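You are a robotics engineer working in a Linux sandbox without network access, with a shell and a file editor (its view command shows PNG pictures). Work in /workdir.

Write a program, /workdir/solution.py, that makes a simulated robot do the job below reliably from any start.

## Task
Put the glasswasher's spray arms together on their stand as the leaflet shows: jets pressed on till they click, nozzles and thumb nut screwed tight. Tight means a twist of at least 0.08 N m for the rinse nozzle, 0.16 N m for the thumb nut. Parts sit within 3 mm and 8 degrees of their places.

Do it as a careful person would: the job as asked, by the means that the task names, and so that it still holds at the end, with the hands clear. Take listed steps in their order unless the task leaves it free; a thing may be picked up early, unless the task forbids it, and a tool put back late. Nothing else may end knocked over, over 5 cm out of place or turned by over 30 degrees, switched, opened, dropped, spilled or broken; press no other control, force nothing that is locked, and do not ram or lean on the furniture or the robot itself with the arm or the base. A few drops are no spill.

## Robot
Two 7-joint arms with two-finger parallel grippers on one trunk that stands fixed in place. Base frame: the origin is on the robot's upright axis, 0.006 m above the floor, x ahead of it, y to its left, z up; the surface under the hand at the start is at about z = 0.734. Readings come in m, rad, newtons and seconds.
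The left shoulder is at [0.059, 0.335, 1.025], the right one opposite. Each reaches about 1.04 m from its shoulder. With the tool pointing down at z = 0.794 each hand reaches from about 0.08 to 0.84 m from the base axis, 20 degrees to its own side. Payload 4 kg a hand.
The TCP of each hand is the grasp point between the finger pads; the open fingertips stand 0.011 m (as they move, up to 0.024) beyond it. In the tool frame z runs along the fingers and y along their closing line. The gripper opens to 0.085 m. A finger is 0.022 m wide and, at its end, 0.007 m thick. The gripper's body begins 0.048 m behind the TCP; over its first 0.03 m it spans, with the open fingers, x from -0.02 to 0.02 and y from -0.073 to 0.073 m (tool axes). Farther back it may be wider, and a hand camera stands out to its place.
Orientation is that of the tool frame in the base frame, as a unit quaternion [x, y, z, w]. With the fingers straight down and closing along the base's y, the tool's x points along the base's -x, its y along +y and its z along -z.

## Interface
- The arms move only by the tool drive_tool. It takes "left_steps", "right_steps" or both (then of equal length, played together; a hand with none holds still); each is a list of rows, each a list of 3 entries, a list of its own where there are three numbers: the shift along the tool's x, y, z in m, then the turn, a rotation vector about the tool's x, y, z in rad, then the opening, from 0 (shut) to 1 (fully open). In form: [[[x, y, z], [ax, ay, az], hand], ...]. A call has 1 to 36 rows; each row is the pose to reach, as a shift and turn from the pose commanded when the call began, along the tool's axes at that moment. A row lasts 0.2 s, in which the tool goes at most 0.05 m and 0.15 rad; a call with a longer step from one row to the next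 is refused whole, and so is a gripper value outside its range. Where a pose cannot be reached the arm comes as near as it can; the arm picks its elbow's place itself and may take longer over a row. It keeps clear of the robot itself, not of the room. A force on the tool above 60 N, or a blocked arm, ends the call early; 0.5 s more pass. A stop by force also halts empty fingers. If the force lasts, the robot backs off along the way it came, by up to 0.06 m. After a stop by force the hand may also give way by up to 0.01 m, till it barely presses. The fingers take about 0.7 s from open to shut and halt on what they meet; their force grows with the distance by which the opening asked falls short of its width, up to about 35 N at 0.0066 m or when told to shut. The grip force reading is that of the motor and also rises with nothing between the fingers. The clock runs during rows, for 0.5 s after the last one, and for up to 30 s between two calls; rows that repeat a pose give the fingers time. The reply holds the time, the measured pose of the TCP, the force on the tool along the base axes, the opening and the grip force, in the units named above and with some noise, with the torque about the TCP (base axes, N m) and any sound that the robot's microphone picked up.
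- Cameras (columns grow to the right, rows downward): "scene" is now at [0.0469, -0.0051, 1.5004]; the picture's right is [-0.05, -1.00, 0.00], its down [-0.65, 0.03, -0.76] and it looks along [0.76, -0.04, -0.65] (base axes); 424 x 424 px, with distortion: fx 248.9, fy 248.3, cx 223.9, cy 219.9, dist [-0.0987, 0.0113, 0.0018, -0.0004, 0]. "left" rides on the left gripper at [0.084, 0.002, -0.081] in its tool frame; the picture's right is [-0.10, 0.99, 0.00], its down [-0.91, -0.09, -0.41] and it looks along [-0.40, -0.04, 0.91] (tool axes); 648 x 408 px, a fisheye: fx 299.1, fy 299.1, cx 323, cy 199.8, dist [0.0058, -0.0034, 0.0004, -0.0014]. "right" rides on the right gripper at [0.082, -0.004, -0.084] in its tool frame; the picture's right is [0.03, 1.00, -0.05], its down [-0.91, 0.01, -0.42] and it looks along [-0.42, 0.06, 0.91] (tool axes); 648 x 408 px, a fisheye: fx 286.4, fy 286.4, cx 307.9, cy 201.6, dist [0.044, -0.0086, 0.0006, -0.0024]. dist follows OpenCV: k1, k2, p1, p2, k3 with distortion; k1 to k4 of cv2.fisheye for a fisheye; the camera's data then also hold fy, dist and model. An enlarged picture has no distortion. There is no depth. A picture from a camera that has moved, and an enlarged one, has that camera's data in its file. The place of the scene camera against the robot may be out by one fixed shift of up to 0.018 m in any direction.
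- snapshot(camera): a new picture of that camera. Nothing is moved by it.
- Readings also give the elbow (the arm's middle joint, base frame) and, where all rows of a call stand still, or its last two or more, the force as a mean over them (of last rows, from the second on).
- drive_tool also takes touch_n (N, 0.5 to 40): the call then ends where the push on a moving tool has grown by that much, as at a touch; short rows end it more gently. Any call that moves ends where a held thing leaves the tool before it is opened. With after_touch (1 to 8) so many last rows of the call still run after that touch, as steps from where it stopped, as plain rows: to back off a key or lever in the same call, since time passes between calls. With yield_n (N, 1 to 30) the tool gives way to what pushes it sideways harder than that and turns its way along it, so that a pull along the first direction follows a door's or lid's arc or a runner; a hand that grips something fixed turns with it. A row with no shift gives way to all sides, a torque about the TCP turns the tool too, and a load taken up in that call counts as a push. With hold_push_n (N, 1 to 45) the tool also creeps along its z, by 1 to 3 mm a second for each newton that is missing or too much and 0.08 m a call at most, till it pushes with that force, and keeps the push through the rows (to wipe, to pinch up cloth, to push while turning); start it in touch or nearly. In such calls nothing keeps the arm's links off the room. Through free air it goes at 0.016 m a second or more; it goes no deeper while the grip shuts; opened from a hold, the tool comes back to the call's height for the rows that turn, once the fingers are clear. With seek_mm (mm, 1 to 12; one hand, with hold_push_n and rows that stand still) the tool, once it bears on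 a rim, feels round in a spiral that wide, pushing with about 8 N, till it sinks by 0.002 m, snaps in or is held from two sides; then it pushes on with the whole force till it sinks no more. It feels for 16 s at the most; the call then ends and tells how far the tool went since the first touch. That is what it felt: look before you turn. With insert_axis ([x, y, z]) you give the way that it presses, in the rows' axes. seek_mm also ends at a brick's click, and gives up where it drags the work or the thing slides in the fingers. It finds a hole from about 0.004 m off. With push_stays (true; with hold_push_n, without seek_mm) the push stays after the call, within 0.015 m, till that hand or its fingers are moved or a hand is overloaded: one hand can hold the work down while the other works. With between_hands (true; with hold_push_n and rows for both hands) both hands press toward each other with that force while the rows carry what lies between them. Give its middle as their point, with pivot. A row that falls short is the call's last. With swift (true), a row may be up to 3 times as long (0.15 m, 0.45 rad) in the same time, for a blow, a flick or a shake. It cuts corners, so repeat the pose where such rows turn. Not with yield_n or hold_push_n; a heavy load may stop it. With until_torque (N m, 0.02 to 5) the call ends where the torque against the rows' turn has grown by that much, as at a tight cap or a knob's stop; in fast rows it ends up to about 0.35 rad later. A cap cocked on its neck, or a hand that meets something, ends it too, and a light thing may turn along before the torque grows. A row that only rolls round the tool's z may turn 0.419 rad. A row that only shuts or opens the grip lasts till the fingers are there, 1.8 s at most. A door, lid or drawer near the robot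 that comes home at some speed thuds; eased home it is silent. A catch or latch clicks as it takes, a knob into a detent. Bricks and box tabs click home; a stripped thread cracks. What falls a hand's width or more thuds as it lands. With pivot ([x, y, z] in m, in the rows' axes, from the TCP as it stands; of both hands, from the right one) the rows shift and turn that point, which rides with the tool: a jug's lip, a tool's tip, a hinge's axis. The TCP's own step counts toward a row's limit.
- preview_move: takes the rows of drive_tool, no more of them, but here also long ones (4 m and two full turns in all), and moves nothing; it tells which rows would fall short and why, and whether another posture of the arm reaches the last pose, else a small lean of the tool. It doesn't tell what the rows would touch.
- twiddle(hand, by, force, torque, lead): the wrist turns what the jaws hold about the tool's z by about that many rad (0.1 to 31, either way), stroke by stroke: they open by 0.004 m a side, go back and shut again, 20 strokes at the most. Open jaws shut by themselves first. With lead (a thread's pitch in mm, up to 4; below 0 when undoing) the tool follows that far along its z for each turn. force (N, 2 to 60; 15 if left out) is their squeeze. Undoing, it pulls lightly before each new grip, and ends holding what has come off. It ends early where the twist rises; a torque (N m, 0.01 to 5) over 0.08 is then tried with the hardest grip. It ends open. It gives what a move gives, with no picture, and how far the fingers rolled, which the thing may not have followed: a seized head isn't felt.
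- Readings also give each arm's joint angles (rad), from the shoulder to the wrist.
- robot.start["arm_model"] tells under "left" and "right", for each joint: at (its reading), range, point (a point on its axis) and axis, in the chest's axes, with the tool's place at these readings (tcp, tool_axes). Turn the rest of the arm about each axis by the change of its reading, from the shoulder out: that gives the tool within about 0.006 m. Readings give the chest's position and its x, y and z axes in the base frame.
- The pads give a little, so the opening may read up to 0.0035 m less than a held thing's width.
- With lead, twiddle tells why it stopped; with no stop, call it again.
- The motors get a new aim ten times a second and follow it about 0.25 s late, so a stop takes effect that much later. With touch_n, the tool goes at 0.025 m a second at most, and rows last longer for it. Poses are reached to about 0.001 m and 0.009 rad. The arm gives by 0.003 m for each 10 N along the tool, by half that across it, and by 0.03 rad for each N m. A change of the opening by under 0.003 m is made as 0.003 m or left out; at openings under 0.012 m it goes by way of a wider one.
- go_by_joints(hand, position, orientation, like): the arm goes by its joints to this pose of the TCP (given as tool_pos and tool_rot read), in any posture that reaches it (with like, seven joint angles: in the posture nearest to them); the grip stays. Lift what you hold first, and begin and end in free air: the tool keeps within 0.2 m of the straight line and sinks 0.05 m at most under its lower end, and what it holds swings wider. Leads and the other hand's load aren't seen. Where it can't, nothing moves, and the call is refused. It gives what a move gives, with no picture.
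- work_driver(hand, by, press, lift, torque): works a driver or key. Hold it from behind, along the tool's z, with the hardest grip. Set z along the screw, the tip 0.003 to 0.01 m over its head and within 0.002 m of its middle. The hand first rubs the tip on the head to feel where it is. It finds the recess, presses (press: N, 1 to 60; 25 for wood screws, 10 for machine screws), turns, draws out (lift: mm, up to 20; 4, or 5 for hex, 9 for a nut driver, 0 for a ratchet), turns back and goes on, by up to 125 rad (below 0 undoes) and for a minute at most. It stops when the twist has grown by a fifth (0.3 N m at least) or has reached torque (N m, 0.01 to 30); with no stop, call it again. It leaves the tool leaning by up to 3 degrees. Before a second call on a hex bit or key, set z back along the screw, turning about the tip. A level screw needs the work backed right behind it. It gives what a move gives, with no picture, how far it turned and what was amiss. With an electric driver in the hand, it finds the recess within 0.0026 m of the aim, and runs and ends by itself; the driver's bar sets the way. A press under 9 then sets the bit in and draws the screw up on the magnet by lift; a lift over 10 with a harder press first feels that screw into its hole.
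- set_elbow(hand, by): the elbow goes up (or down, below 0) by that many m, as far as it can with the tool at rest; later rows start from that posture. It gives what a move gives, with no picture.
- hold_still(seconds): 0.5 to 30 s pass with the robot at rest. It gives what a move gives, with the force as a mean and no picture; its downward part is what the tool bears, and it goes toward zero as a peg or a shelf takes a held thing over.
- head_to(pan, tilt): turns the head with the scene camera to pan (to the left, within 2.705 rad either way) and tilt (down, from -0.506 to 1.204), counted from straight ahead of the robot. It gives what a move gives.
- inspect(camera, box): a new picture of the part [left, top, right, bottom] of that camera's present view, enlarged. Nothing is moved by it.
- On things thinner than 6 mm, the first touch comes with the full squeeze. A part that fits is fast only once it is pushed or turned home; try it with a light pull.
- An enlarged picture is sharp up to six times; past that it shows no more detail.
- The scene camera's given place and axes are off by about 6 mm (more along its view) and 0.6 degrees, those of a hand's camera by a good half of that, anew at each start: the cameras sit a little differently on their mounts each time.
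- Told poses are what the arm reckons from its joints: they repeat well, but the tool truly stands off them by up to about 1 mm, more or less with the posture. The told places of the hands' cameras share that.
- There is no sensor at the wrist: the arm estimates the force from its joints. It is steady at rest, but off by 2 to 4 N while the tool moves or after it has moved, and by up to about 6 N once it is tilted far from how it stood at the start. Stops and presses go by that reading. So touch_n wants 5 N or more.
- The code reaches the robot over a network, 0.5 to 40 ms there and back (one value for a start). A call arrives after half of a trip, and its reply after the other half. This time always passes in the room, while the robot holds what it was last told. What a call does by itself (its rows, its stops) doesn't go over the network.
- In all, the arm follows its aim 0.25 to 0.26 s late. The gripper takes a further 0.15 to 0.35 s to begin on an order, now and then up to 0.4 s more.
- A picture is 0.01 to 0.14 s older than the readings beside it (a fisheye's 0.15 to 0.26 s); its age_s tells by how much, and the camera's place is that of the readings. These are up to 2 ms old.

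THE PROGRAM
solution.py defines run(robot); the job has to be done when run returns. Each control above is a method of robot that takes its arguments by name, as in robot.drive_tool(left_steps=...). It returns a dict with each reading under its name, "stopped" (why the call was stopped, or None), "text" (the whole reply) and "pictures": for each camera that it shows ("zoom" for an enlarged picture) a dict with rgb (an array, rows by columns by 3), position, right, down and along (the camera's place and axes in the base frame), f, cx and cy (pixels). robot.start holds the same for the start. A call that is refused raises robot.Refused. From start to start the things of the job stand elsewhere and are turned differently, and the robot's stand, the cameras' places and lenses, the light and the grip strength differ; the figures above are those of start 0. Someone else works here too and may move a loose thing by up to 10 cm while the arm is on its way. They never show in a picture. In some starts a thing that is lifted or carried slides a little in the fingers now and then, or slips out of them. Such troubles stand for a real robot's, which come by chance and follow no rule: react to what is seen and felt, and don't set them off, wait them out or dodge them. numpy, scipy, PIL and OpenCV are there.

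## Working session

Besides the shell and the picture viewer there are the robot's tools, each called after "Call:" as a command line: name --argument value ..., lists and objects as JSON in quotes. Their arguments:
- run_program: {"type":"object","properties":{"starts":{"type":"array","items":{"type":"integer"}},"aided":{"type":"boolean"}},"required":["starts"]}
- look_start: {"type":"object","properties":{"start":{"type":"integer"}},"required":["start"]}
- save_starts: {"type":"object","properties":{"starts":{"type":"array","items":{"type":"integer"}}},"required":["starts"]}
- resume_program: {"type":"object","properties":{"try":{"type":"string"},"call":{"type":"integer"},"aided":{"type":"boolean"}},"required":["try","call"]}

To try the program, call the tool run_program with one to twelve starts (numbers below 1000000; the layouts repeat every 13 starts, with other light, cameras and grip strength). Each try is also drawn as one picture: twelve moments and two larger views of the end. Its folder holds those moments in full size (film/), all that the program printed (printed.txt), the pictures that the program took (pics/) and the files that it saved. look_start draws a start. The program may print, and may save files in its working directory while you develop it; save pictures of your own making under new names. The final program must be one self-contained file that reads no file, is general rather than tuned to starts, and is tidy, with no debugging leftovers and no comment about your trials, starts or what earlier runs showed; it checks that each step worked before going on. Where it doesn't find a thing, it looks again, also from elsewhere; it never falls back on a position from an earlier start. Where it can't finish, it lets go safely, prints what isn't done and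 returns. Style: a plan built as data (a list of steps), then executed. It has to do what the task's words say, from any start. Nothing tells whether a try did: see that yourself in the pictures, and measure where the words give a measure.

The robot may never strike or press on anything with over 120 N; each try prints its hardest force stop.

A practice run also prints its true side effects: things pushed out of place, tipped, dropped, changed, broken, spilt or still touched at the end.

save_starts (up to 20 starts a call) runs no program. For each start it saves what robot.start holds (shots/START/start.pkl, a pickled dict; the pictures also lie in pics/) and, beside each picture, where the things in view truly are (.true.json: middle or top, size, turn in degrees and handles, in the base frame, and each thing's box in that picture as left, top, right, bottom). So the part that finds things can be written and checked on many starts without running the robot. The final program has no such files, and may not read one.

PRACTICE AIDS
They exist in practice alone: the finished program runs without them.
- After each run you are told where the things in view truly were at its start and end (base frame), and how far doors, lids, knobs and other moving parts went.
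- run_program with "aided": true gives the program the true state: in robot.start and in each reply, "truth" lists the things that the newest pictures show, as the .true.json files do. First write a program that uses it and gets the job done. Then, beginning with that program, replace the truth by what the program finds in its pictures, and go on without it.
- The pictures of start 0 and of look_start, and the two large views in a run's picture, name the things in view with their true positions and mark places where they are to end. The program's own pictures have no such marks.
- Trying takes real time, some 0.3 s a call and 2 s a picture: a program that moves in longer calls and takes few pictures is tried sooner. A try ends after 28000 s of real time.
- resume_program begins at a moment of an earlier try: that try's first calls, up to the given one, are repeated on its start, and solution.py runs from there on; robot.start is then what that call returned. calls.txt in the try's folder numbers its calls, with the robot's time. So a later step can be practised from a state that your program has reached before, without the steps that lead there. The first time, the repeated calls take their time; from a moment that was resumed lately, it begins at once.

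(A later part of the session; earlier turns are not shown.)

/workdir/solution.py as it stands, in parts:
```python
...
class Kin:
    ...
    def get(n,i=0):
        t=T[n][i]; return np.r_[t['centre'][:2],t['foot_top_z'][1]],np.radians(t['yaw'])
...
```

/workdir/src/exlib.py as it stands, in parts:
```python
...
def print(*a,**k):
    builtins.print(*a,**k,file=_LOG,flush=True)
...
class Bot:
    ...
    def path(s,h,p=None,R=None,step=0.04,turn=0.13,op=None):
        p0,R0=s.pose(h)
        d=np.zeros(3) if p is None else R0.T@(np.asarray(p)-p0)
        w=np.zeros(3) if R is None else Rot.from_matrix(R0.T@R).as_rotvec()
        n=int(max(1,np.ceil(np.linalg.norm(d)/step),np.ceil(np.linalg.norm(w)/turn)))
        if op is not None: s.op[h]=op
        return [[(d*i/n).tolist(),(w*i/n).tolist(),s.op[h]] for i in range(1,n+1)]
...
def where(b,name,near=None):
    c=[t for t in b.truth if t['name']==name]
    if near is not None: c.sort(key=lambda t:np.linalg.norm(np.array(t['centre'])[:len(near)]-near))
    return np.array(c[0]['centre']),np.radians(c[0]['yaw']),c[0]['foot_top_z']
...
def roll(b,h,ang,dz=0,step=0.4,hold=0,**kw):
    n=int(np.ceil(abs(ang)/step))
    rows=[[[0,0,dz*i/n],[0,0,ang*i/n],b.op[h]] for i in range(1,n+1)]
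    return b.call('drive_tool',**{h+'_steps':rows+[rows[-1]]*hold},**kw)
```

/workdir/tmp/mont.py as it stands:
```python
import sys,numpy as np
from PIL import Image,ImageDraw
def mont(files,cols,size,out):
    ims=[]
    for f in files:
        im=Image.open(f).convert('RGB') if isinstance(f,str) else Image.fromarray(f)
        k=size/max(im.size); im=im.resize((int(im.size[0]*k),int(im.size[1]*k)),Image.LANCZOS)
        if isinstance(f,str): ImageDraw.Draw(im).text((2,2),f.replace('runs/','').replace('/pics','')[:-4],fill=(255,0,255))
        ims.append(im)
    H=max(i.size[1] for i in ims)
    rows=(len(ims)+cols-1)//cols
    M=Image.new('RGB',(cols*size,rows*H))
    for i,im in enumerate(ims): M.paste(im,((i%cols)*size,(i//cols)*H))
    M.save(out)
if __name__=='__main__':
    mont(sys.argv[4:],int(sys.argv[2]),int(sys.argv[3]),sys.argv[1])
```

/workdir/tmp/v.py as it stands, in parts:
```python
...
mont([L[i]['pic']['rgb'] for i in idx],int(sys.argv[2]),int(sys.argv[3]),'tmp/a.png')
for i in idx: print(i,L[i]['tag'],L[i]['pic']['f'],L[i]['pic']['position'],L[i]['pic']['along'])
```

View /workdir/tmp/a.png

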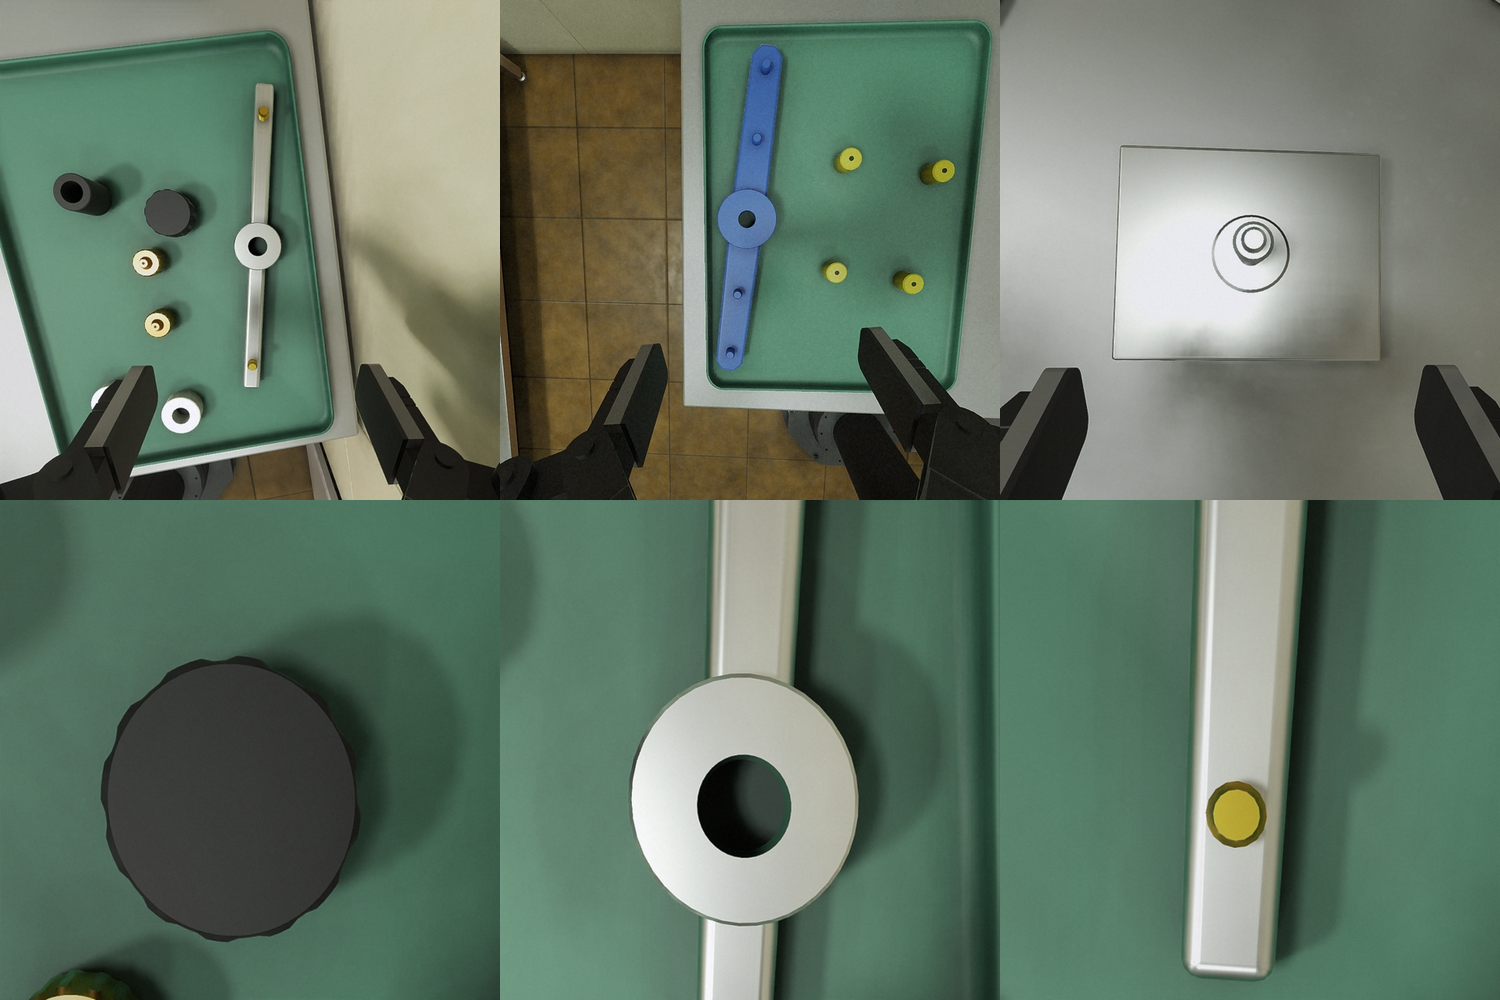

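```bash
cd /workdir && python3 - <<'E'
import pickle,sys
sys.path.insert(0,'tmp')
from mont import mont
ims=[]
for r in ['007','008','010','014','015']:
    L=pickle.load(open(f'runs/{r}_start0/log.pkl','rb'))
    print(r,[(i,e['tag']) for i,e in enumerate(L)])
E
```

```text
007 [(0, ''), (1, ''), (2, ''), (3, ''), (4, ''), (5, ''), (6, ''), (7, ''), (8, ''), (9, ''), (10, ''), (11, '')]
008 [(0, ''), (1, ''), (2, ''), (3, ''), (4, ''), (5, ''), (6, ''), (7, ''), (8, ''), (9, '')]
010 [(0, ''), (1, ''), (2, ''), (3, ''), (4, ''), (5, ''), (6, ''), (7, ''), (8, ''), (9, ''), (10, ''), (11, '')]
014 [(0, ''), (1, ''), (2, ''), (3, ''), (4, ''), (5, ''), (6, ''), (7, ''), (8, ''), (9, ''), (10, ''), (11, ''), (12, ''), (13, ''), (14, ''), (15, ''), (16, ''), (17, ''), (18, '')]
015 [(0, ''), (1, ''), (2, ''), (3, ''), (4, ''), (5, ''), (6, ''), (7, '')]
```

```bash
cd /workdir && python3 - <<'E'
import pickle,sys
sys.path.insert(0,'tmp')
from mont import mont
import cv2
ims=[]
for r,ix in [('007',[1,3,5,7,9,11]),('008',[1,3,5]),('010',[1,3,5,7,9,11]),('014',[8,12,16]),('015',[1,5])]:
    L=pickle.load(open(f'runs/{r}_start0/log.pkl','rb'))
    for i in ix:
        im=L[i]['pic']['rgb'].copy(); cv2.putText(im,f'{r}:{i}',(5,40),0,1.3,(255,0,255),3); ims.append(im)
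mont(ims,5,300,'tmp/a.png')
E
```

```text
(no output)
```

View /workdir/tmp/a.png

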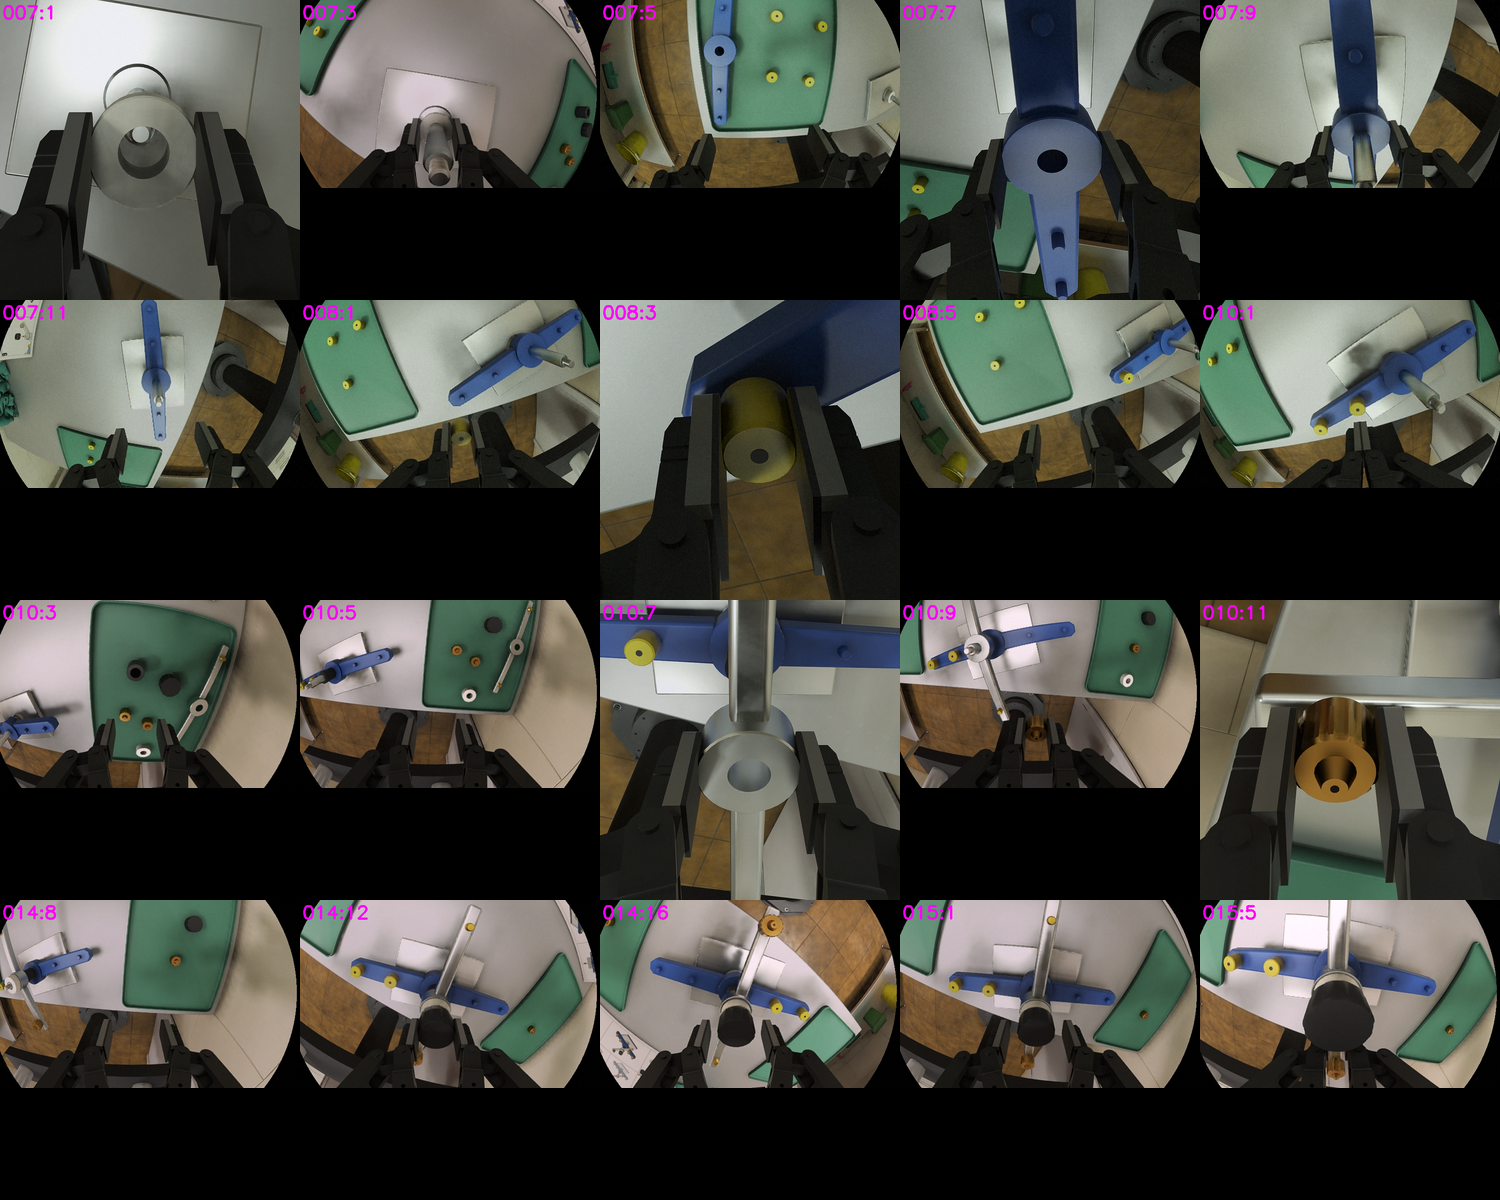

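```bash
cd /workdir && python3 - <<'E'
import pickle,sys
sys.path.insert(0,'tmp')
from mont import mont
import cv2
L=pickle.load(open('runs/017_start0/log.pkl','rb'))
ims=[]
for i in [0,12,15,19,20,22,26,28,36,37,41,27]:
    im=L[i]['pic']['rgb'].copy()
    if i in (20,22,26,36,37,41): im=im[162:486,162:486].copy()
    elif i!=27: im=im[100:548,100:548].copy()
    cv2.putText(im,f'{i}',(5,25),0,0.8,(255,0,255),2); ims.append(im)
mont(ims,4,380,'tmp/a.png')
E
```

```text
(no output)
```

View /workdir/tmp/a.png

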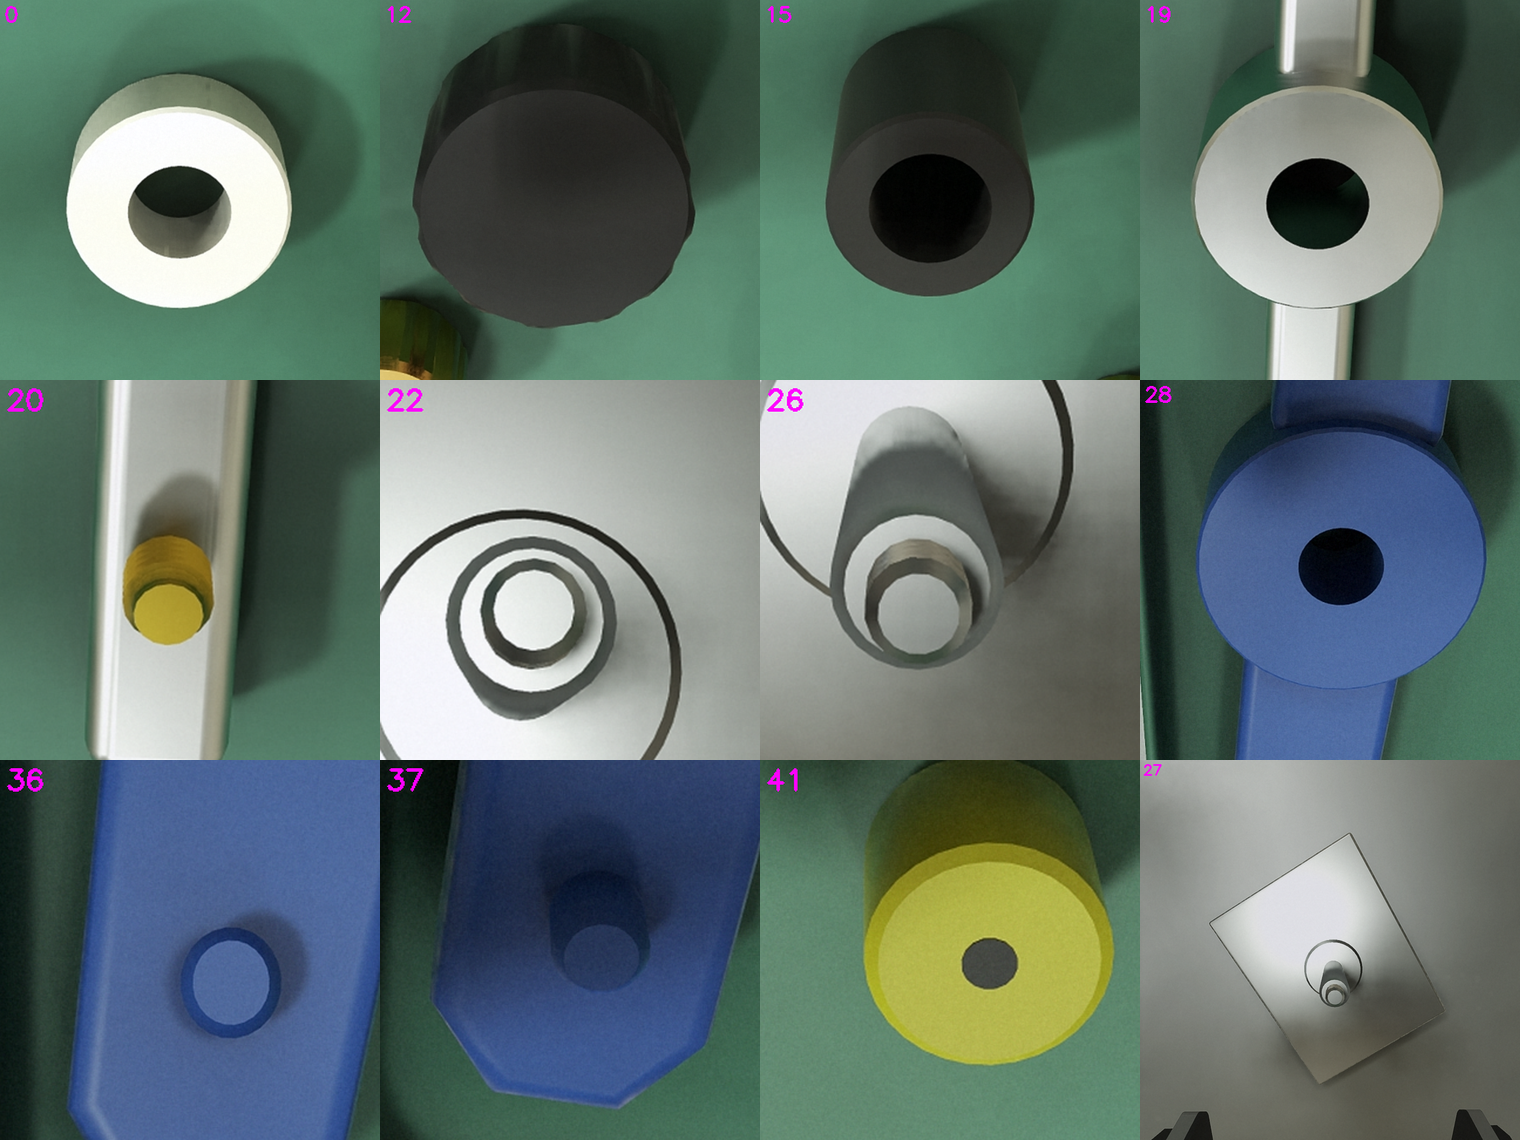

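```bash
cd /workdir && cat > src/a_base.py <<'E'
"""Puts a glasswasher's spray arms together on their stand."""
import itertools
import math

import cv2
import numpy as np
from scipy.optimize import least_squares
from scipy.spatial.transform import Rotation

MM = 0.001
X, Y, Z = np.eye(3)


class Trouble(Exception):
    """A step did not work out; it may be tried again after a new look."""


# ---------------------------------------------------------------- geometry

def unit(v):
    return v / np.linalg.norm(v, axis=-1, keepdims=True)


def norm(v):
    return np.linalg.norm(v, axis=-1)


def turn(vector):
    return cv2.Rodrigues(np.asarray(vector, float))[0]


def turn_vector(R):
    return Rotation.from_matrix(R).as_rotvec()


def heading(angle):
    return np.array([math.cos(angle), math.sin(angle), 0.0])


def bearing(v):
    return math.atan2(v[1], v[0])


def wrap(angle, period=2 * math.pi):
    return (angle + period / 2) % period - period / 2


class Pose:
    """A rigid placement: axes R (as columns) at the point p."""

    def __init__(self, p=(0, 0, 0), R=None):
        self.p = np.array(p, float)
        self.R = np.eye(3) if R is None else np.array(R, float)

    def __matmul__(self, other):
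        if isinstance(other, Pose):
            return Pose(self.R @ other.p + self.p, self.R @ other.R)
        return np.asarray(other) @ self.R.T + self.p

    def __add__(self, shift):
        return Pose(self.p + shift, self.R)

    @property
    def inverse(self):
        return Pose(-self.R.T @ self.p, self.R.T)

    @property
    def yaw(self):
        return bearing(self.R[:, 0])

    def turned(self, vector, about=None):
        """The pose after a turn in base axes about a point (its own if none is given)."""
        about = self.p if about is None else about
        R = turn(vector)
        return Pose(about + R @ (self.p - about), R @ self.R)


def upright(p, yaw=0.0):
    return Pose(p, turn(yaw * Z))


def tool_axes(yaw, lean=0.0):
    """Tool pointing down, its camera side heading along yaw, the fingers leaning to that side."""
    c, s = math.cos(yaw), math.sin(yaw)
    return np.array([[c, s, 0], [s, -c, 0], [0, 0, -1.0]]) @ turn(lean * Y)


def grid(half, step):
    """Level offsets that cover a square."""
    ticks = np.arange(-round(half / step), round(half / step) + 1) * step
    return np.array([(x, y, 0.0) for x in ticks for y in ticks])


E
cat > src/b_shapes.py <<'E'
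# ---------------------------------------------------------------- shapes

PLANES = 14


class Shape:
    """What a thing looks like and what room it takes, in its own frame.

    edges: point, tangent and the normals of the two faces that meet there
    posts: foot, head and radius of round walls, whose outline depends on the view
    hulls: convex solids as planes (normal, offset)
    skin:  points on the surface with their normals
    """

    def __init__(self, edges=(), posts=(), hulls=(), skin=()):
        self.edges = np.reshape(edges, (-1, 4, 3))
        self.posts = list(posts)
        self.hulls = np.reshape(hulls, (-1, PLANES, 4))
        self.skin = np.reshape(skin, (-1, 2, 3))

    def __add__(self, other):
        return Shape(np.vstack([self.edges, other.edges]), self.posts + other.posts,
                     np.vstack([self.hulls, other.hulls]), np.vstack([self.skin, other.skin]))

    def at(self, pose, scale=1.0):
        edges, skin = self.edges @ pose.R.T, self.skin @ pose.R.T
        edges[:, 0] = edges[:, 0] * scale + pose.p
        skin[:, 0] = skin[:, 0] * scale + pose.p
        normals = self.hulls[..., :3] @ pose.R.T
        offsets = self.hulls[..., 3] * scale + normals @ pose.p
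        posts = [(pose @ (a * scale), pose @ (b * scale), r * scale) for a, b, r in self.posts]
        return Shape(edges, posts, np.dstack([normals, offsets]), skin)

    def hides(self, points, eye):
        """Which points cannot be seen from the eye because a hull is in the way."""
        if not len(self.hulls):
            return np.zeros(len(points), bool)
        normals, offsets = self.hulls[..., :3], self.hulls[..., 3:]
        start = normals @ points.T - offsets
        rate = normals @ (eye - points).T + 1e-12
        share = -start / rate
        enter = np.where(rate < 0, share, 0).max(axis=1).clip(min=0)
        leave = np.where(rate > 0, share, 1).min(axis=1).clip(max=1)
        return (enter < leave).any(axis=0)

    def distance(self, points):
        """A lower bound of the distance to the nearest of the points."""
        if not len(points):
            return math.inf
        return (self.hulls[..., :3] @ points.T - self.hulls[..., 3:]).max(axis=1).min()

    def outline(self, eye):
        """Points and tangents of the edges that show from the eye."""
        sight = unit(eye - self.edges[:, 0])
        facing = np.einsum('nkj,nj->nk', self.edges[:, 2:], sight).max(axis=1) > 0.06
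        lines = [self.edges[facing, :2]]
        for foot, head, radius in self.posts:
            axis = unit(head - foot)
            out = eye - foot - axis * ((eye - foot) @ axis)
            if norm(out) < 1.5 * radius:
                continue
            cosine = radius / norm(out)
            shown = norm(head - foot) * norm(out) / norm(eye - foot)
            count = int(np.clip(shown / (1.5 * MM), 1, 14))
            middles = foot + np.outer((np.arange(count) + 0.5) / count, head - foot)
            for side in (-1, 1):
                way = cosine * unit(out) + side * math.sqrt(1 - cosine ** 2) * np.cross(axis, unit(out))
                lines.append(np.stack([middles + radius * way, np.tile(axis, (count, 1))], axis=1))
        lines = np.vstack(lines)
        lines = lines[~self.hides(lines[:, 0], eye)]
        return lines[:, 0], lines[:, 1]

    def face(self, eye):
        """Points of the skin that show well from the eye."""
        points, normals = self.skin[:, 0], self.skin[:, 1]
        points = points[(unit(eye - points) * normals).sum(axis=1) > 0.6]
        return points[~self.hides(points, eye)]


def rows(*columns):
    return np.stack(np.broadcast_arrays(*columns), axis=1)


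def hull(corners, low, high, shrink=0.0):
    """Planes of an upright prism over a convex, counter-clockwise outline."""
    normals = unit(np.cross(np.roll(corners, -1, axis=0) - corners, Z))
    planes = np.c_[normals, (normals * corners).sum(axis=1)].tolist() + [[0, 0, -1, -low]]
    planes += [[0, 0, 1, high]] * (PLANES - len(planes))
    return np.array(planes, float) - [0, 0, 0, shrink]


def spokes(count):
    return np.array([heading(a) for a in np.arange(count) * 2 * math.pi / count])


def rim_edges(points, out, low, high, bevel):
    """The edges round an upright wall whose upper rim is bevelled."""
    along, slope = np.cross(Z, out), unit(out + Z)
    edges = [rows(points + low * Z, along, out, -Z)]
    if bevel:
        edges.append(rows(points + (high - bevel) * Z, along, out, slope))
        out_at_top = slope
    else:
        out_at_top = out
    edges.append(rows(points - bevel * out + high * Z, along, out_at_top, Z))
    return np.vstack(edges)


def ring(radius, height, facing=1, x=0.0):
    """A circle drawn on a level face. Lengths here and in post and bar are in mm."""
    out = spokes(int(np.clip(4 * radius, 16, 40)))
    return Shape(rows(radius * out + [x, 0, height], np.cross(Z, out), facing * Z, facing * Z))


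def post(radius, low, high, bevel=0.0, bore=0.0, x=0.0):
    out = spokes(int(np.clip(4 * radius, 20, 44)))
    middle, few = x * X, spokes(12)
    face = (radius - bevel + bore) / 2 * few + middle
    skin = [rows(face + high * Z, Z), rows(face + low * Z, -Z)]
    for z in np.linspace(low + 1, high - 1, int((high - low) / 7) + 2):
        skin.append(rows(radius * few + middle + z * Z, few))
    shape = Shape(rim_edges(radius * out + middle, out, low, high, bevel),
                  [(middle + low * Z, middle + (high - bevel) * Z, radius)],
                  hull(radius * few + middle, low, high - bevel, 0.1), np.vstack(skin))
    return shape + ring(bore, high, 1, x) + ring(bore, low, -1, x) if bore else shape


def bar(outline, low, high, bevel=0.0, step=5.0):
    corners = np.array([(x, y, 0.0) for x, y in outline])
    points, out = [], []
    for a, b in zip(corners, np.roll(corners, -1, axis=0)):
        count = max(4, int(norm(b - a) / step))
        points += [a + (b - a) * (i + 0.5) / count for i in range(count)]
        out += [unit(np.cross(b - a, Z))] * count
    points, out = np.array(points), np.array(out)
    skin = [rows(points - 4 * out + high * Z, Z), rows(points - 4 * out + low * Z, -Z),
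            rows(points + (high - 2) * Z, out), rows(points + (low + 2) * Z, out)]
    return Shape(rim_edges(points, out, low, high, bevel), [], hull(corners, low, high - bevel, 0.1),
                 np.vstack(skin)[::2])


def rectangle(half_x, half_y):
    return [(half_x, -half_y), (half_x, half_y), (-half_x, half_y), (-half_x, -half_y)]


def block(xs, ys, zs):
    corners = np.array([(xs[1], ys[0], 0.0), (xs[1], ys[1], 0), (xs[0], ys[1], 0), (xs[0], ys[0], 0)])
    return Shape(hulls=hull(corners, *zs), skin=rows(list(itertools.product(xs, ys, zs)), Z))


E
cat > src/d_vision.py <<'E'
# ---------------------------------------------------------------- seeing

class Lens:
    """Maps points in a camera's axes (right, down, along) to pixels."""

    def __init__(self, picture):
        self.model, self.dist = picture.get('model'), picture.get('dist')
        self.focus = np.array([picture['f'], picture.get('fy', picture['f'])])
        self.centre = np.array([picture['cx'], picture['cy']])
        self.size = np.array(picture['rgb'].shape[1::-1])

    def pixels(self, points):
        flat = points[..., :2] / np.maximum(points[..., 2:], 0.25 * norm(points[..., :2])[..., None] + 1e-9)
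        k, r = self.dist, norm(flat)[..., None] + 1e-12
        if self.model == 'fisheye':
            t = np.arctan(r)
            flat = flat / r * t * (1 + t ** 2 * (k[0] + t ** 2 * (k[1] + t ** 2 * (k[2] + t ** 2 * k[3]))))
        elif k is not None:
            skew = np.array([k[3], k[2]])
            r2 = np.minimum(r, 1.6) ** 2
            flat = flat * (1 + r2 * (k[0] + r2 * (k[1] + r2 * k[4])) + 2 * (flat @ skew)[..., None]) + r2 * skew
        return flat * self.focus + self.centre


def camera_pose(picture):
    axes = np.column_stack([picture['right'], picture['down'], picture['along']])
    return Pose(picture['position'], Rotation.from_matrix(axes).as_matrix())


def sample(image, pixels):
    """Values of an image at an array (rows, columns, 2) of pixel places."""
    return cv2.remap(image, pixels.astype(np.float32), None, cv2.INTER_LINEAR, borderMode=cv2.BORDER_CONSTANT)


def ramp(value, low, high):
    return np.clip((value - low) / (high - low), 0, 1)


class View:
    """A picture with the pose it was taken from; the blind is what hides things in it."""

    def __init__(self, picture, pose, blind=None):
        self.lens, self.pose, self.blind = Lens(picture), pose, blind or Shape()
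        self.rgb = cv2.GaussianBlur(np.asarray(picture['rgb'], np.float32), (0, 0), 0.8)
        tone = 16 * np.sqrt(self.rgb + 8)
        self.dx = cv2.Sobel(tone, cv2.CV_32F, 1, 0, scale=0.125)
        self.dy = cv2.Sobel(tone, cv2.CV_32F, 0, 1, scale=0.125)
        self.grain = max(0.5, float(np.median(np.sqrt((self.dx ** 2 + self.dy ** 2).sum(axis=2)))))
        self.maps = {}

    def pixels(self, points):
        return self.lens.pixels((points - self.pose.p) @ self.pose.R)

    def pixels_per_metre(self, point):
        across = unit(np.cross(point - self.pose.p, self.pose.R[:, 1]))
        return float(norm(self.pixels(point + MM * across) - self.pixels(point))) / MM

    def shows(self, points):
        local = (points - self.pose.p) @ self.pose.R
        pixels = self.lens.pixels(local)
        framed = ((pixels > 3) & (pixels < self.lens.size - 4)).all(axis=1) & (local[:, 2] > 0.53 * norm(local))
        return framed & ~self.blind.hides(points, self.pose.p)

    def trace(self, shape, pose):
        """The shape's edges in the picture: points, pixels, pixel normals, pixel motion per metre."""
        points, tangents = shape.outline(pose.inverse @ self.pose.p)
        points, tangents = pose @ points, tangents @ pose.R.T
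        shown = self.shows(points)
        points, tangents = points[shown], tangents[shown]
        pixels, motion = self.motion(points)
        along = unit(np.einsum('nij,nj->ni', motion, tangents) + 1e-9)
        return points, pixels, along[:, ::-1] * [1, -1], motion

    def motion(self, points):
        pixels = self.pixels(points)
        return pixels, np.stack([self.pixels(points + 1e-5 * axis) - pixels for axis in (X, Y, Z)], axis=2) / 1e-5

    def edge_field(self, blur):
        """Edge direction as a doubled-angle vector, of length one where the edge is clear."""
        blur = max(1, round(blur))
        if blur not in self.maps:
            xx, yy, xy = ((a * b).sum(axis=2) for a, b in ((self.dx, self.dx), (self.dy, self.dy), (self.dx, self.dy)))
            field = np.dstack([xx - yy, 2 * xy]) / (xx + yy + (3 * self.grain) ** 2)[..., None]
            self.maps[blur] = cv2.GaussianBlur(field, (0, 0), blur) * math.hypot(1, blur / 2)
        return self.maps[blur]

    def nearest_edges(self, pixels, normals, spread):
        """For each pixel, the offset along its normal of the likeliest edge, and how likely it is."""
        reach = int(2.5 * spread) + 2
        steps = np.arange(-reach, reach + 1.0)
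        tangents = normals[:, ::-1] * [1, -1]
        line = pixels[:, None] + steps[:, None] * normals[:, None]
        dx, dy = (sum(sample(d, line + t * tangents[:, None]) for t in (-1.5, 0, 1.5)) / 3 for d in (self.dx, self.dy))
        across = norm(dx * normals[:, None, :1] + dy * normals[:, None, 1:])
        aligned = across ** 2 / ((dx ** 2 + dy ** 2).sum(axis=2) + 1e-9)
        before, here, after = across[:, :-2], across[:, 1:-1], across[:, 2:]
        peak = (here >= before) & (here > after)
        offset = steps[1:-1] + np.where(peak, (before - after) / (2 * (before - 2 * here + after) - 1e-9), 0)
        clear = peak * here ** 2 / (here ** 2 + (2 * self.grain) ** 2) * aligned[:, 1:-1] ** 6
        likely = clear * np.exp(-0.5 * (offset / spread) ** 2)
        best = (np.arange(len(pixels)), (likely * here ** 0.15).argmax(axis=1))
        return offset[best], likely[best]

    def colour(self, name):
        """How well each pixel goes with a colour, from 0 to 1."""
        if name not in self.maps:
            r, g, b = np.moveaxis(np.log(self.rgb + 6), 2, 0)
            grey = ramp(np.maximum(abs(r - g), abs(g - b)), 0.45, 0.28)
            light = g - np.median(g)
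            self.maps[name] = {
                'green': lambda: ramp(g - r, 0.15, 0.3) * ramp(g - b, -0.05, 0.05),
                'blue': lambda: ramp(b - r, 0.25, 0.45) * ramp(b - g, 0.08, 0.2),
                'yellow': lambda: ramp(r - b, 0.3, 0.55) * ramp(r - g, 0.4, 0.25) * ramp(r - g, -0.3, -0.15),
                'brass': lambda: ramp(r - b, 0.15, 0.45) * ramp(r - g, -0.15, 0.0),
                'white': lambda: grey * ramp(light, -0.6, -0.2),
                'steel': lambda: grey * ramp(light, -1.2, -0.7),
                'black': lambda: grey * ramp(g, math.log(130), math.log(90)),
            }[name]().astype(np.float32)
        return self.maps[name]


def match(view, shape, pose, spread=0.35 * MM):
    """The share of the shape's edges that the picture bears out."""
    points, pixels, normals, _ = view.trace(shape, pose)
    if len(points) < 8:
        return 0.0
    spread = max(0.9, spread * view.pixels_per_metre(points.mean(axis=0)))
    return float(view.nearest_edges(pixels, normals, spread)[1].sum() / max(len(points), 24))


def paint(view, shape, pose, colour):
    """The share of the shape's face that has the colour."""
    points = pose @ shape.face(pose.inverse @ view.pose.p)
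    points = points[view.shows(points)]
    return float(sample(view.colour(colour), view.pixels(points)[None]).mean()) if len(points) else 0.0


def fit(views, shape, pose, slack, spreads=(1.2, 0.6, 0.3)):
    """Pulls a pose on to the pictures' edges.

    slack: how far it is expected to be out along and about its own axes.
    spreads: how far off, in mm, edges are looked for in each round.
    """
    slack = np.maximum(np.asarray(slack, float), 1e-7)
    start, change = pose, np.zeros(6)
    for spread in np.repeat(spreads, 3):
        weight, pull = np.diag(slack ** -2), -change / slack ** 2
        for view in views:
            points, pixels, normals, motion = view.trace(shape, pose)
            if len(points) < 8:
                continue
            density = view.pixels_per_metre(points.mean(axis=0))
            offset, likely = view.nearest_edges(pixels, normals, max(0.9, spread * MM * density))
            rate = np.einsum('ni,nij->nj', normals, motion)
            rate = np.c_[rate @ start.R, np.cross(points - pose.p, rate) @ start.R]
            trust = likely * min(1, 60 / len(points)) / max(0.5, 0.6 * spread * MM * density) ** 2
            weight += rate.T @ (rate * trust[:, None])
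            pull += rate.T @ (offset * trust)
        change += np.linalg.solve(weight, pull)
        pose = start @ Pose(change[:3], turn(change[3:]))
    return pose


def sweep(view, shape, pose, shifts, step, colour=None):
    """Rough scores of a shape at many shifts of one pose."""
    points, pixels, normals, motion = view.trace(shape, pose)
    if len(points) < 8:
        return np.zeros(len(shifts))
    some = np.unique(np.linspace(0, len(points) - 1, 90).astype(int))
    pixels, normals, motion = pixels[some], normals[some], motion[some]
    field = view.edge_field(0.5 * step * view.pixels_per_metre(points.mean(axis=0)))
    found = sample(field, pixels + (motion @ shifts.T).transpose(2, 0, 1))
    wanted = np.c_[normals[:, 0] ** 2 - normals[:, 1] ** 2, 2 * normals[:, 0] * normals[:, 1]]
    scores = found.reshape(len(shifts), -1) @ wanted.ravel() / max(len(some), 30)
    if colour:
        points = pose @ shape.face(pose.inverse @ view.pose.p)
        pixels, motion = view.motion(points[view.shows(points)])
        if len(pixels):
            scores *= 0.2 + 0.8 * sample(view.colour(colour), pixels + (motion @ shifts.T).transpose(2, 0, 1)).mean(axis=1)
    return scores


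def search(views, shape, poses, shifts, step, slack, colour=None, keep=4):
    """The best fits among all shifts of the poses, as (score, pose), best first."""
    rough = []
    for pose in poses:
        scores = sum(sweep(view, shape, pose, shifts, step, colour) for view in views)
        for _ in range(2 if len(poses) > keep else keep):
            best = scores.argmax()
            rough.append((scores[best], pose + shifts[best]))
            scores[norm(shifts - shifts[best]) < 2.5 * step] = -1
    probe = shape.edges[::max(1, len(shape.edges) // 7), 0]
    starts = []
    for _, pose in sorted(rough, key=lambda entry: -entry[0]):
        if all(norm(pose @ probe - other @ probe).max() > 2.4 * step for other in starts):
            starts.append(pose)
        if len(starts) == keep:
            break
    found = []
    for pose in starts:
        pose = fit(views, shape, pose, slack, (0.8 * step / MM, 0.6, 0.3))
        score = np.mean([match(view, shape, pose) * (0.2 + 0.8 * paint(view, shape, pose, colour) if colour else 1)
                         for view in views])
        found.append((float(score), pose))
    return sorted(found, key=lambda entry: -entry[0])


E
cat > tmp/dev.py <<'E'
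import glob,pickle,sys,time
sys.path.insert(0,'/workdir/tmp')
from mont import mont
for _f in sorted(glob.glob('/workdir/src/[a-y]_*.py')): exec(compile(open(_f).read(),_f,'exec'))
np.set_printoptions(precision=4,suppress=True,linewidth=180)
def draw(view,items,crop=True,up=1):
    im=np.ascontiguousarray(view.raw if hasattr(view,'raw') else view.rgb).astype(np.uint8); im=cv2.resize(im,None,fx=up,fy=up,interpolation=cv2.INTER_CUBIC); allp=[]
    for k,(sh,po) in enumerate(items):
        px=(view.trace(sh,po)[1]+0.5)*up-0.5; allp+=list(px)
        for u,v in px: cv2.circle(im,(int(round(u*16)),int(round(v*16))),16,[(255,0,0),(255,0,255),(0,255,255),(255,128,0)][k%4],-1,cv2.LINE_AA,4)
    if crop and allp:
        a=np.array(allp); c=(a.min(0)+a.max(0))/2; h=(a.max(0)-a.min(0)).max()/2+20
        im=cv2.getRectSubPix(im,(int(2*h),int(2*h)),tuple(map(float,c)))
    return im
def truth(e,name,near=None):
    c=[t for t in e['truth'] if t['name']==name]
    if near is not None: c.sort(key=lambda t:np.linalg.norm(np.array(t['centre'])[:2]-near[:2]))
    t=c[0]; return upright([*t['centre'][:2],t['foot_top_z'][0]],np.radians(t['yaw']))
def toolpose(e):
    r=e['read']; h=e['cam']; return Pose(r[h+'_tool_pos'],Rotation.from_quat(r[h+'_tool_rot']).as_matrix())
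E
cat > tmp/t1.py <<'E'
exec(open('tmp/dev.py').read())
L=pickle.load(open('runs/017_start0/log.pkl','rb'))
def prof(v,pose,z,rs):
    out=[]
    for r in rs:
        o=spokes(60); sh=Shape(rows(r*o+[0,0,z],np.cross(Z,o),Z,Z)).at(Pose(),MM)
        out.append(match(v,sh,pose,0.1*MM))
    out=np.array(out); return [(round(float(rs[i]),2),round(float(out[i]),2)) for i in range(1,len(rs)-1) if out[i]>=out[i-1] and out[i]>out[i+1] and out[i]>0.2]
ims=[]
for name,idx,sh,h,near in [('bearing bush',range(8),post(16.8,0,14.9,0.6,7.7),14.9,np.array([.573,-.329])),('wash arm',range(28,36),post(25.3,0,25.4,0.6,7.7),25.4,None)]:
    sh=sh.at(Pose(),MM)
    for i in idx:
        e=L[i]; t0=time.time(); v=View(e['pic'],camera_pose(e['pic'])); p0=truth(e,name,near)
        sc,p=search([v],sh,[p0],grid(0.008,0.001),0.001,[.01,.01,.01,0,0,0])[0]
        print(i,round(sc,2),(p.p-p0.p)/MM,prof(v,p,h,np.arange(5,28,0.05)),round(time.time()-t0,2), (toolpose(e).inverse@v.pose).p)
        ims.append(draw(v,[(sh,p)]))
mont(ims,8,190,'tmp/a.png')
E
python3 tmp/t1.py
```

```text
0 0.9 [-2.1005  2.3991  2.6783] [(7.65, 0.9), (16.25, 0.56), (17.0, 0.35)] 0.33 [ 0.0823 -0.0044 -0.0839]
1 0.78 [-3.9663  2.7608  4.6699] [(5.5, 0.21), (7.55, 0.67), (15.8, 0.34), (16.45, 0.91)] 0.3 [ 0.0822 -0.0046 -0.084 ]
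2 0.84 [-3.5185  3.0439  2.1689] [(7.65, 0.92), (16.1, 0.28), (16.3, 0.24), (16.55, 0.4), (16.9, 0.41)] 0.29 [ 0.0825 -0.0043 -0.0836]
3 0.9 [-3.6285  1.5276  2.6728] [(7.65, 0.84), (16.2, 0.48), (16.5, 0.43), (16.9, 0.39)] 0.3 [ 0.0822 -0.0042 -0.0838]
4 0.87 [-3.3993 -0.9698  2.897 ] [(7.65, 0.9), (16.25, 0.39), (16.9, 0.38)] 0.3 [ 0.0827 -0.0045 -0.0838]
5 0.94 [1.5477 2.4782 2.5025] [(7.65, 0.9), (16.2, 0.62), (16.95, 0.35)] 0.3 [ 0.0826 -0.0043 -0.0838]
6 0.88 [-3.3379  2.1403  3.1275] [(6.9, 0.42), (7.65, 0.83), (16.15, 0.58), (16.7, 0.91)] 0.3 [ 0.0823 -0.0045 -0.0836]
7 0.79 [-2.1438  2.6628  5.3473] [(5.75, 0.24), (6.45, 0.22), (6.65, 0.21), (7.6, 0.93), (16.05, 0.24), (16.25, 0.28), (16.65, 0.72), (17.45, 0.2)] 0.28 [ 0.0825 -0.0043 -0.0838]
28 0.79 [ 3.9754 -2.565  11.5468] [(7.4, 0.95), (24.75, 0.86), (25.35, 0.52)] 0.29 [ 0.0841  0.0012 -0.0817]
29 0.86 [-2.9601 -2.6855 11.3148] [(7.4, 0.96), (24.7, 0.94), (25.25, 0.8)] 0.28 [ 0.0838  0.0011 -0.0819]
30 0.83 [-2.4671 -0.7308 11.2552] [(7.4, 0.98), (24.75, 0.93), (25.25, 0.57)] 0.28 [ 0.0838  0.0013 -0.0816]
31 0.83 [-2.2031 -5.4845 11.6749] [(7.4, 0.94), (24.75, 0.81), (25.2, 0.5)] 0.3 [ 0.0834  0.0011 -0.0821]
32 0.81 [ 4.1967  0.9631 11.1787] [(7.45, 0.93), (24.75, 0.72), (25.5, 0.32)] 0.3 [ 0.0834  0.0014 -0.0817]
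33 0.81 [-0.8018 -2.9093 11.118 ] [(7.4, 0.98), (24.75, 0.83), (25.15, 0.39), (25.45, 0.36)] 0.29 [ 0.0836  0.0011 -0.0817]
34 0.86 [-0.4823 -3.3014 10.8248] [(5.8, 0.2), (6.2, 0.21), (7.45, 0.9), (24.75, 0.87), (25.25, 0.8)] 0.29 [ 0.0838  0.0013 -0.082 ]
35 0.82 [ 0.6345 -2.7479 16.465 ] [(7.4, 0.96), (24.75, 0.87), (25.25, 0.68)] 0.28 [ 0.0838  0.0013 -0.082 ]
```

```bash
cd /workdir && cat > tmp/t2.py <<'E'
exec(open('tmp/dev.py').read())
L=pickle.load(open('runs/017_start0/log.pkl','rb'))
S=pickle.load(open('shots/0/start.pkl','rb'))
fix={}
for hand,name,idx,sh,h,near in [('right','bearing bush',range(8),post(16.9,0,14.9,0.7,7.65),14.9,np.array([.573,-.329])),('left','wash arm',range(28,36),post(25.3,0,25.4,0.6,7.4),25.4,None)]:
    sh=sh.at(Pose(-h*MM*Z),MM); obs=[]
    mount=Pose(S[hand+'_tool_pos'],Rotation.from_quat(S[hand+'_tool_rot']).as_matrix()).inverse@camera_pose(S['pictures'][hand])
    for i in idx:
        e=L[i]; v=View(e['pic'],camera_pose(e['pic'])); p0=truth(e,name,near)+h*MM*Z
        ray=unit(v.pose.p-p0.p)
        sc,p=max((search([v],sh,[p0+ray*d],grid(0.008,0.001),0.001,[.01,.01,.01,0,0,0],keep=1)[0] for d in (0,.004,.008,.012)),key=lambda a:a[0])
        obs.append((v.pose,v.pose.inverse@p.p))
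    def res(x,raw=False):
        F=Pose(x[:3],turn(x[3:6])); out=[]
        for cam,c in obs:
            d=(cam@F).inverse@x[6:9]-c*x[9]; u=unit(c); out+=list(d/MM if raw else (d-0.6*u*(d@u))/(0.2*MM))
        return np.array(out) if raw else np.r_[out,x[:3]/0.004,x[3:6]/0.006]
    r=least_squares(res,np.r_[np.zeros(6),p0.p,1],x_scale=[MM]*10,loss='soft_l1'); x=r.x
    cov=np.sqrt(np.diag(np.linalg.inv(r.jac.T@r.jac)))
    print(hand,'dt(tool)',mount.R@x[:3]/MM,'dR deg',np.degrees(x[3:6]),'X-truth',(x[6:9]-p0.p)/MM,'k',x[9]); print('sd',cov*1000); print(res(x,True).reshape(-1,3).T.round(2))
    fix[hand]=(x[:3],x[3:6])
pickle.dump(fix,open('tmp/fix0.pkl','wb'))
print(L[0]['pic'].keys(),{k:v for k,v in L[0]['pic'].items() if k!='rgb'})
E
python3 tmp/t2.py
```

```text
right dt(tool) [3.3955 2.0897 0.9285] dR deg [-0.1907  0.1841 -0.0861] X-truth [-0.3099 -0.2961 -0.3608] k 1.0130666466160014
sd [0.4061 0.493  0.5262 2.2457 1.9968 2.3098 0.15   0.1516 0.4613 2.4495]
[[-0.03  0.22 -0.11  0.01 -0.04  0.09 -0.08 -0.06]
 [-0.18 -0.08  0.3  -0.01  0.05  0.07 -0.03 -0.02]
 [-0.5   2.44 -0.21 -0.   -0.11 -0.41 -0.16  1.12]]
left dt(tool) [ 0.9461 -3.0872  2.8728] dR deg [ 0.092   0.0814 -0.2489] X-truth [1.0043 0.0035 0.2023] k 1.0530315143217877
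sd [0.4135 0.4442 0.4776 2.0724 2.0945 2.3328 0.1388 0.1433 0.4123 2.161 ]
[[ 0.01  0.14 -0.09  0.03  0.02  0.02 -0.23 -0.04]
 [ 0.02 -0.08  0.29 -0.05  0.01 -0.02 -0.01 -0.05]
 [-0.17 -0.03 -0.21  0.1   0.02 -0.05 -0.07  0.34]]
dict_keys(['position', 'right', 'down', 'along', 'f', 'cx', 'cy', 'age_s', 'rgb']) {'position': array([ 0.6552, -0.3247,  0.9257]), 'right': array([ 0.0309, -0.998 ,  0.0542]), 'down': array([-0.9077, -0.0053,  0.4196]), 'along': array([-0.4185, -0.0622, -0.9061]), 'f': 1498.4, 'cx': 389.8, 'cy': 310.5, 'age_s': 0.183}
```

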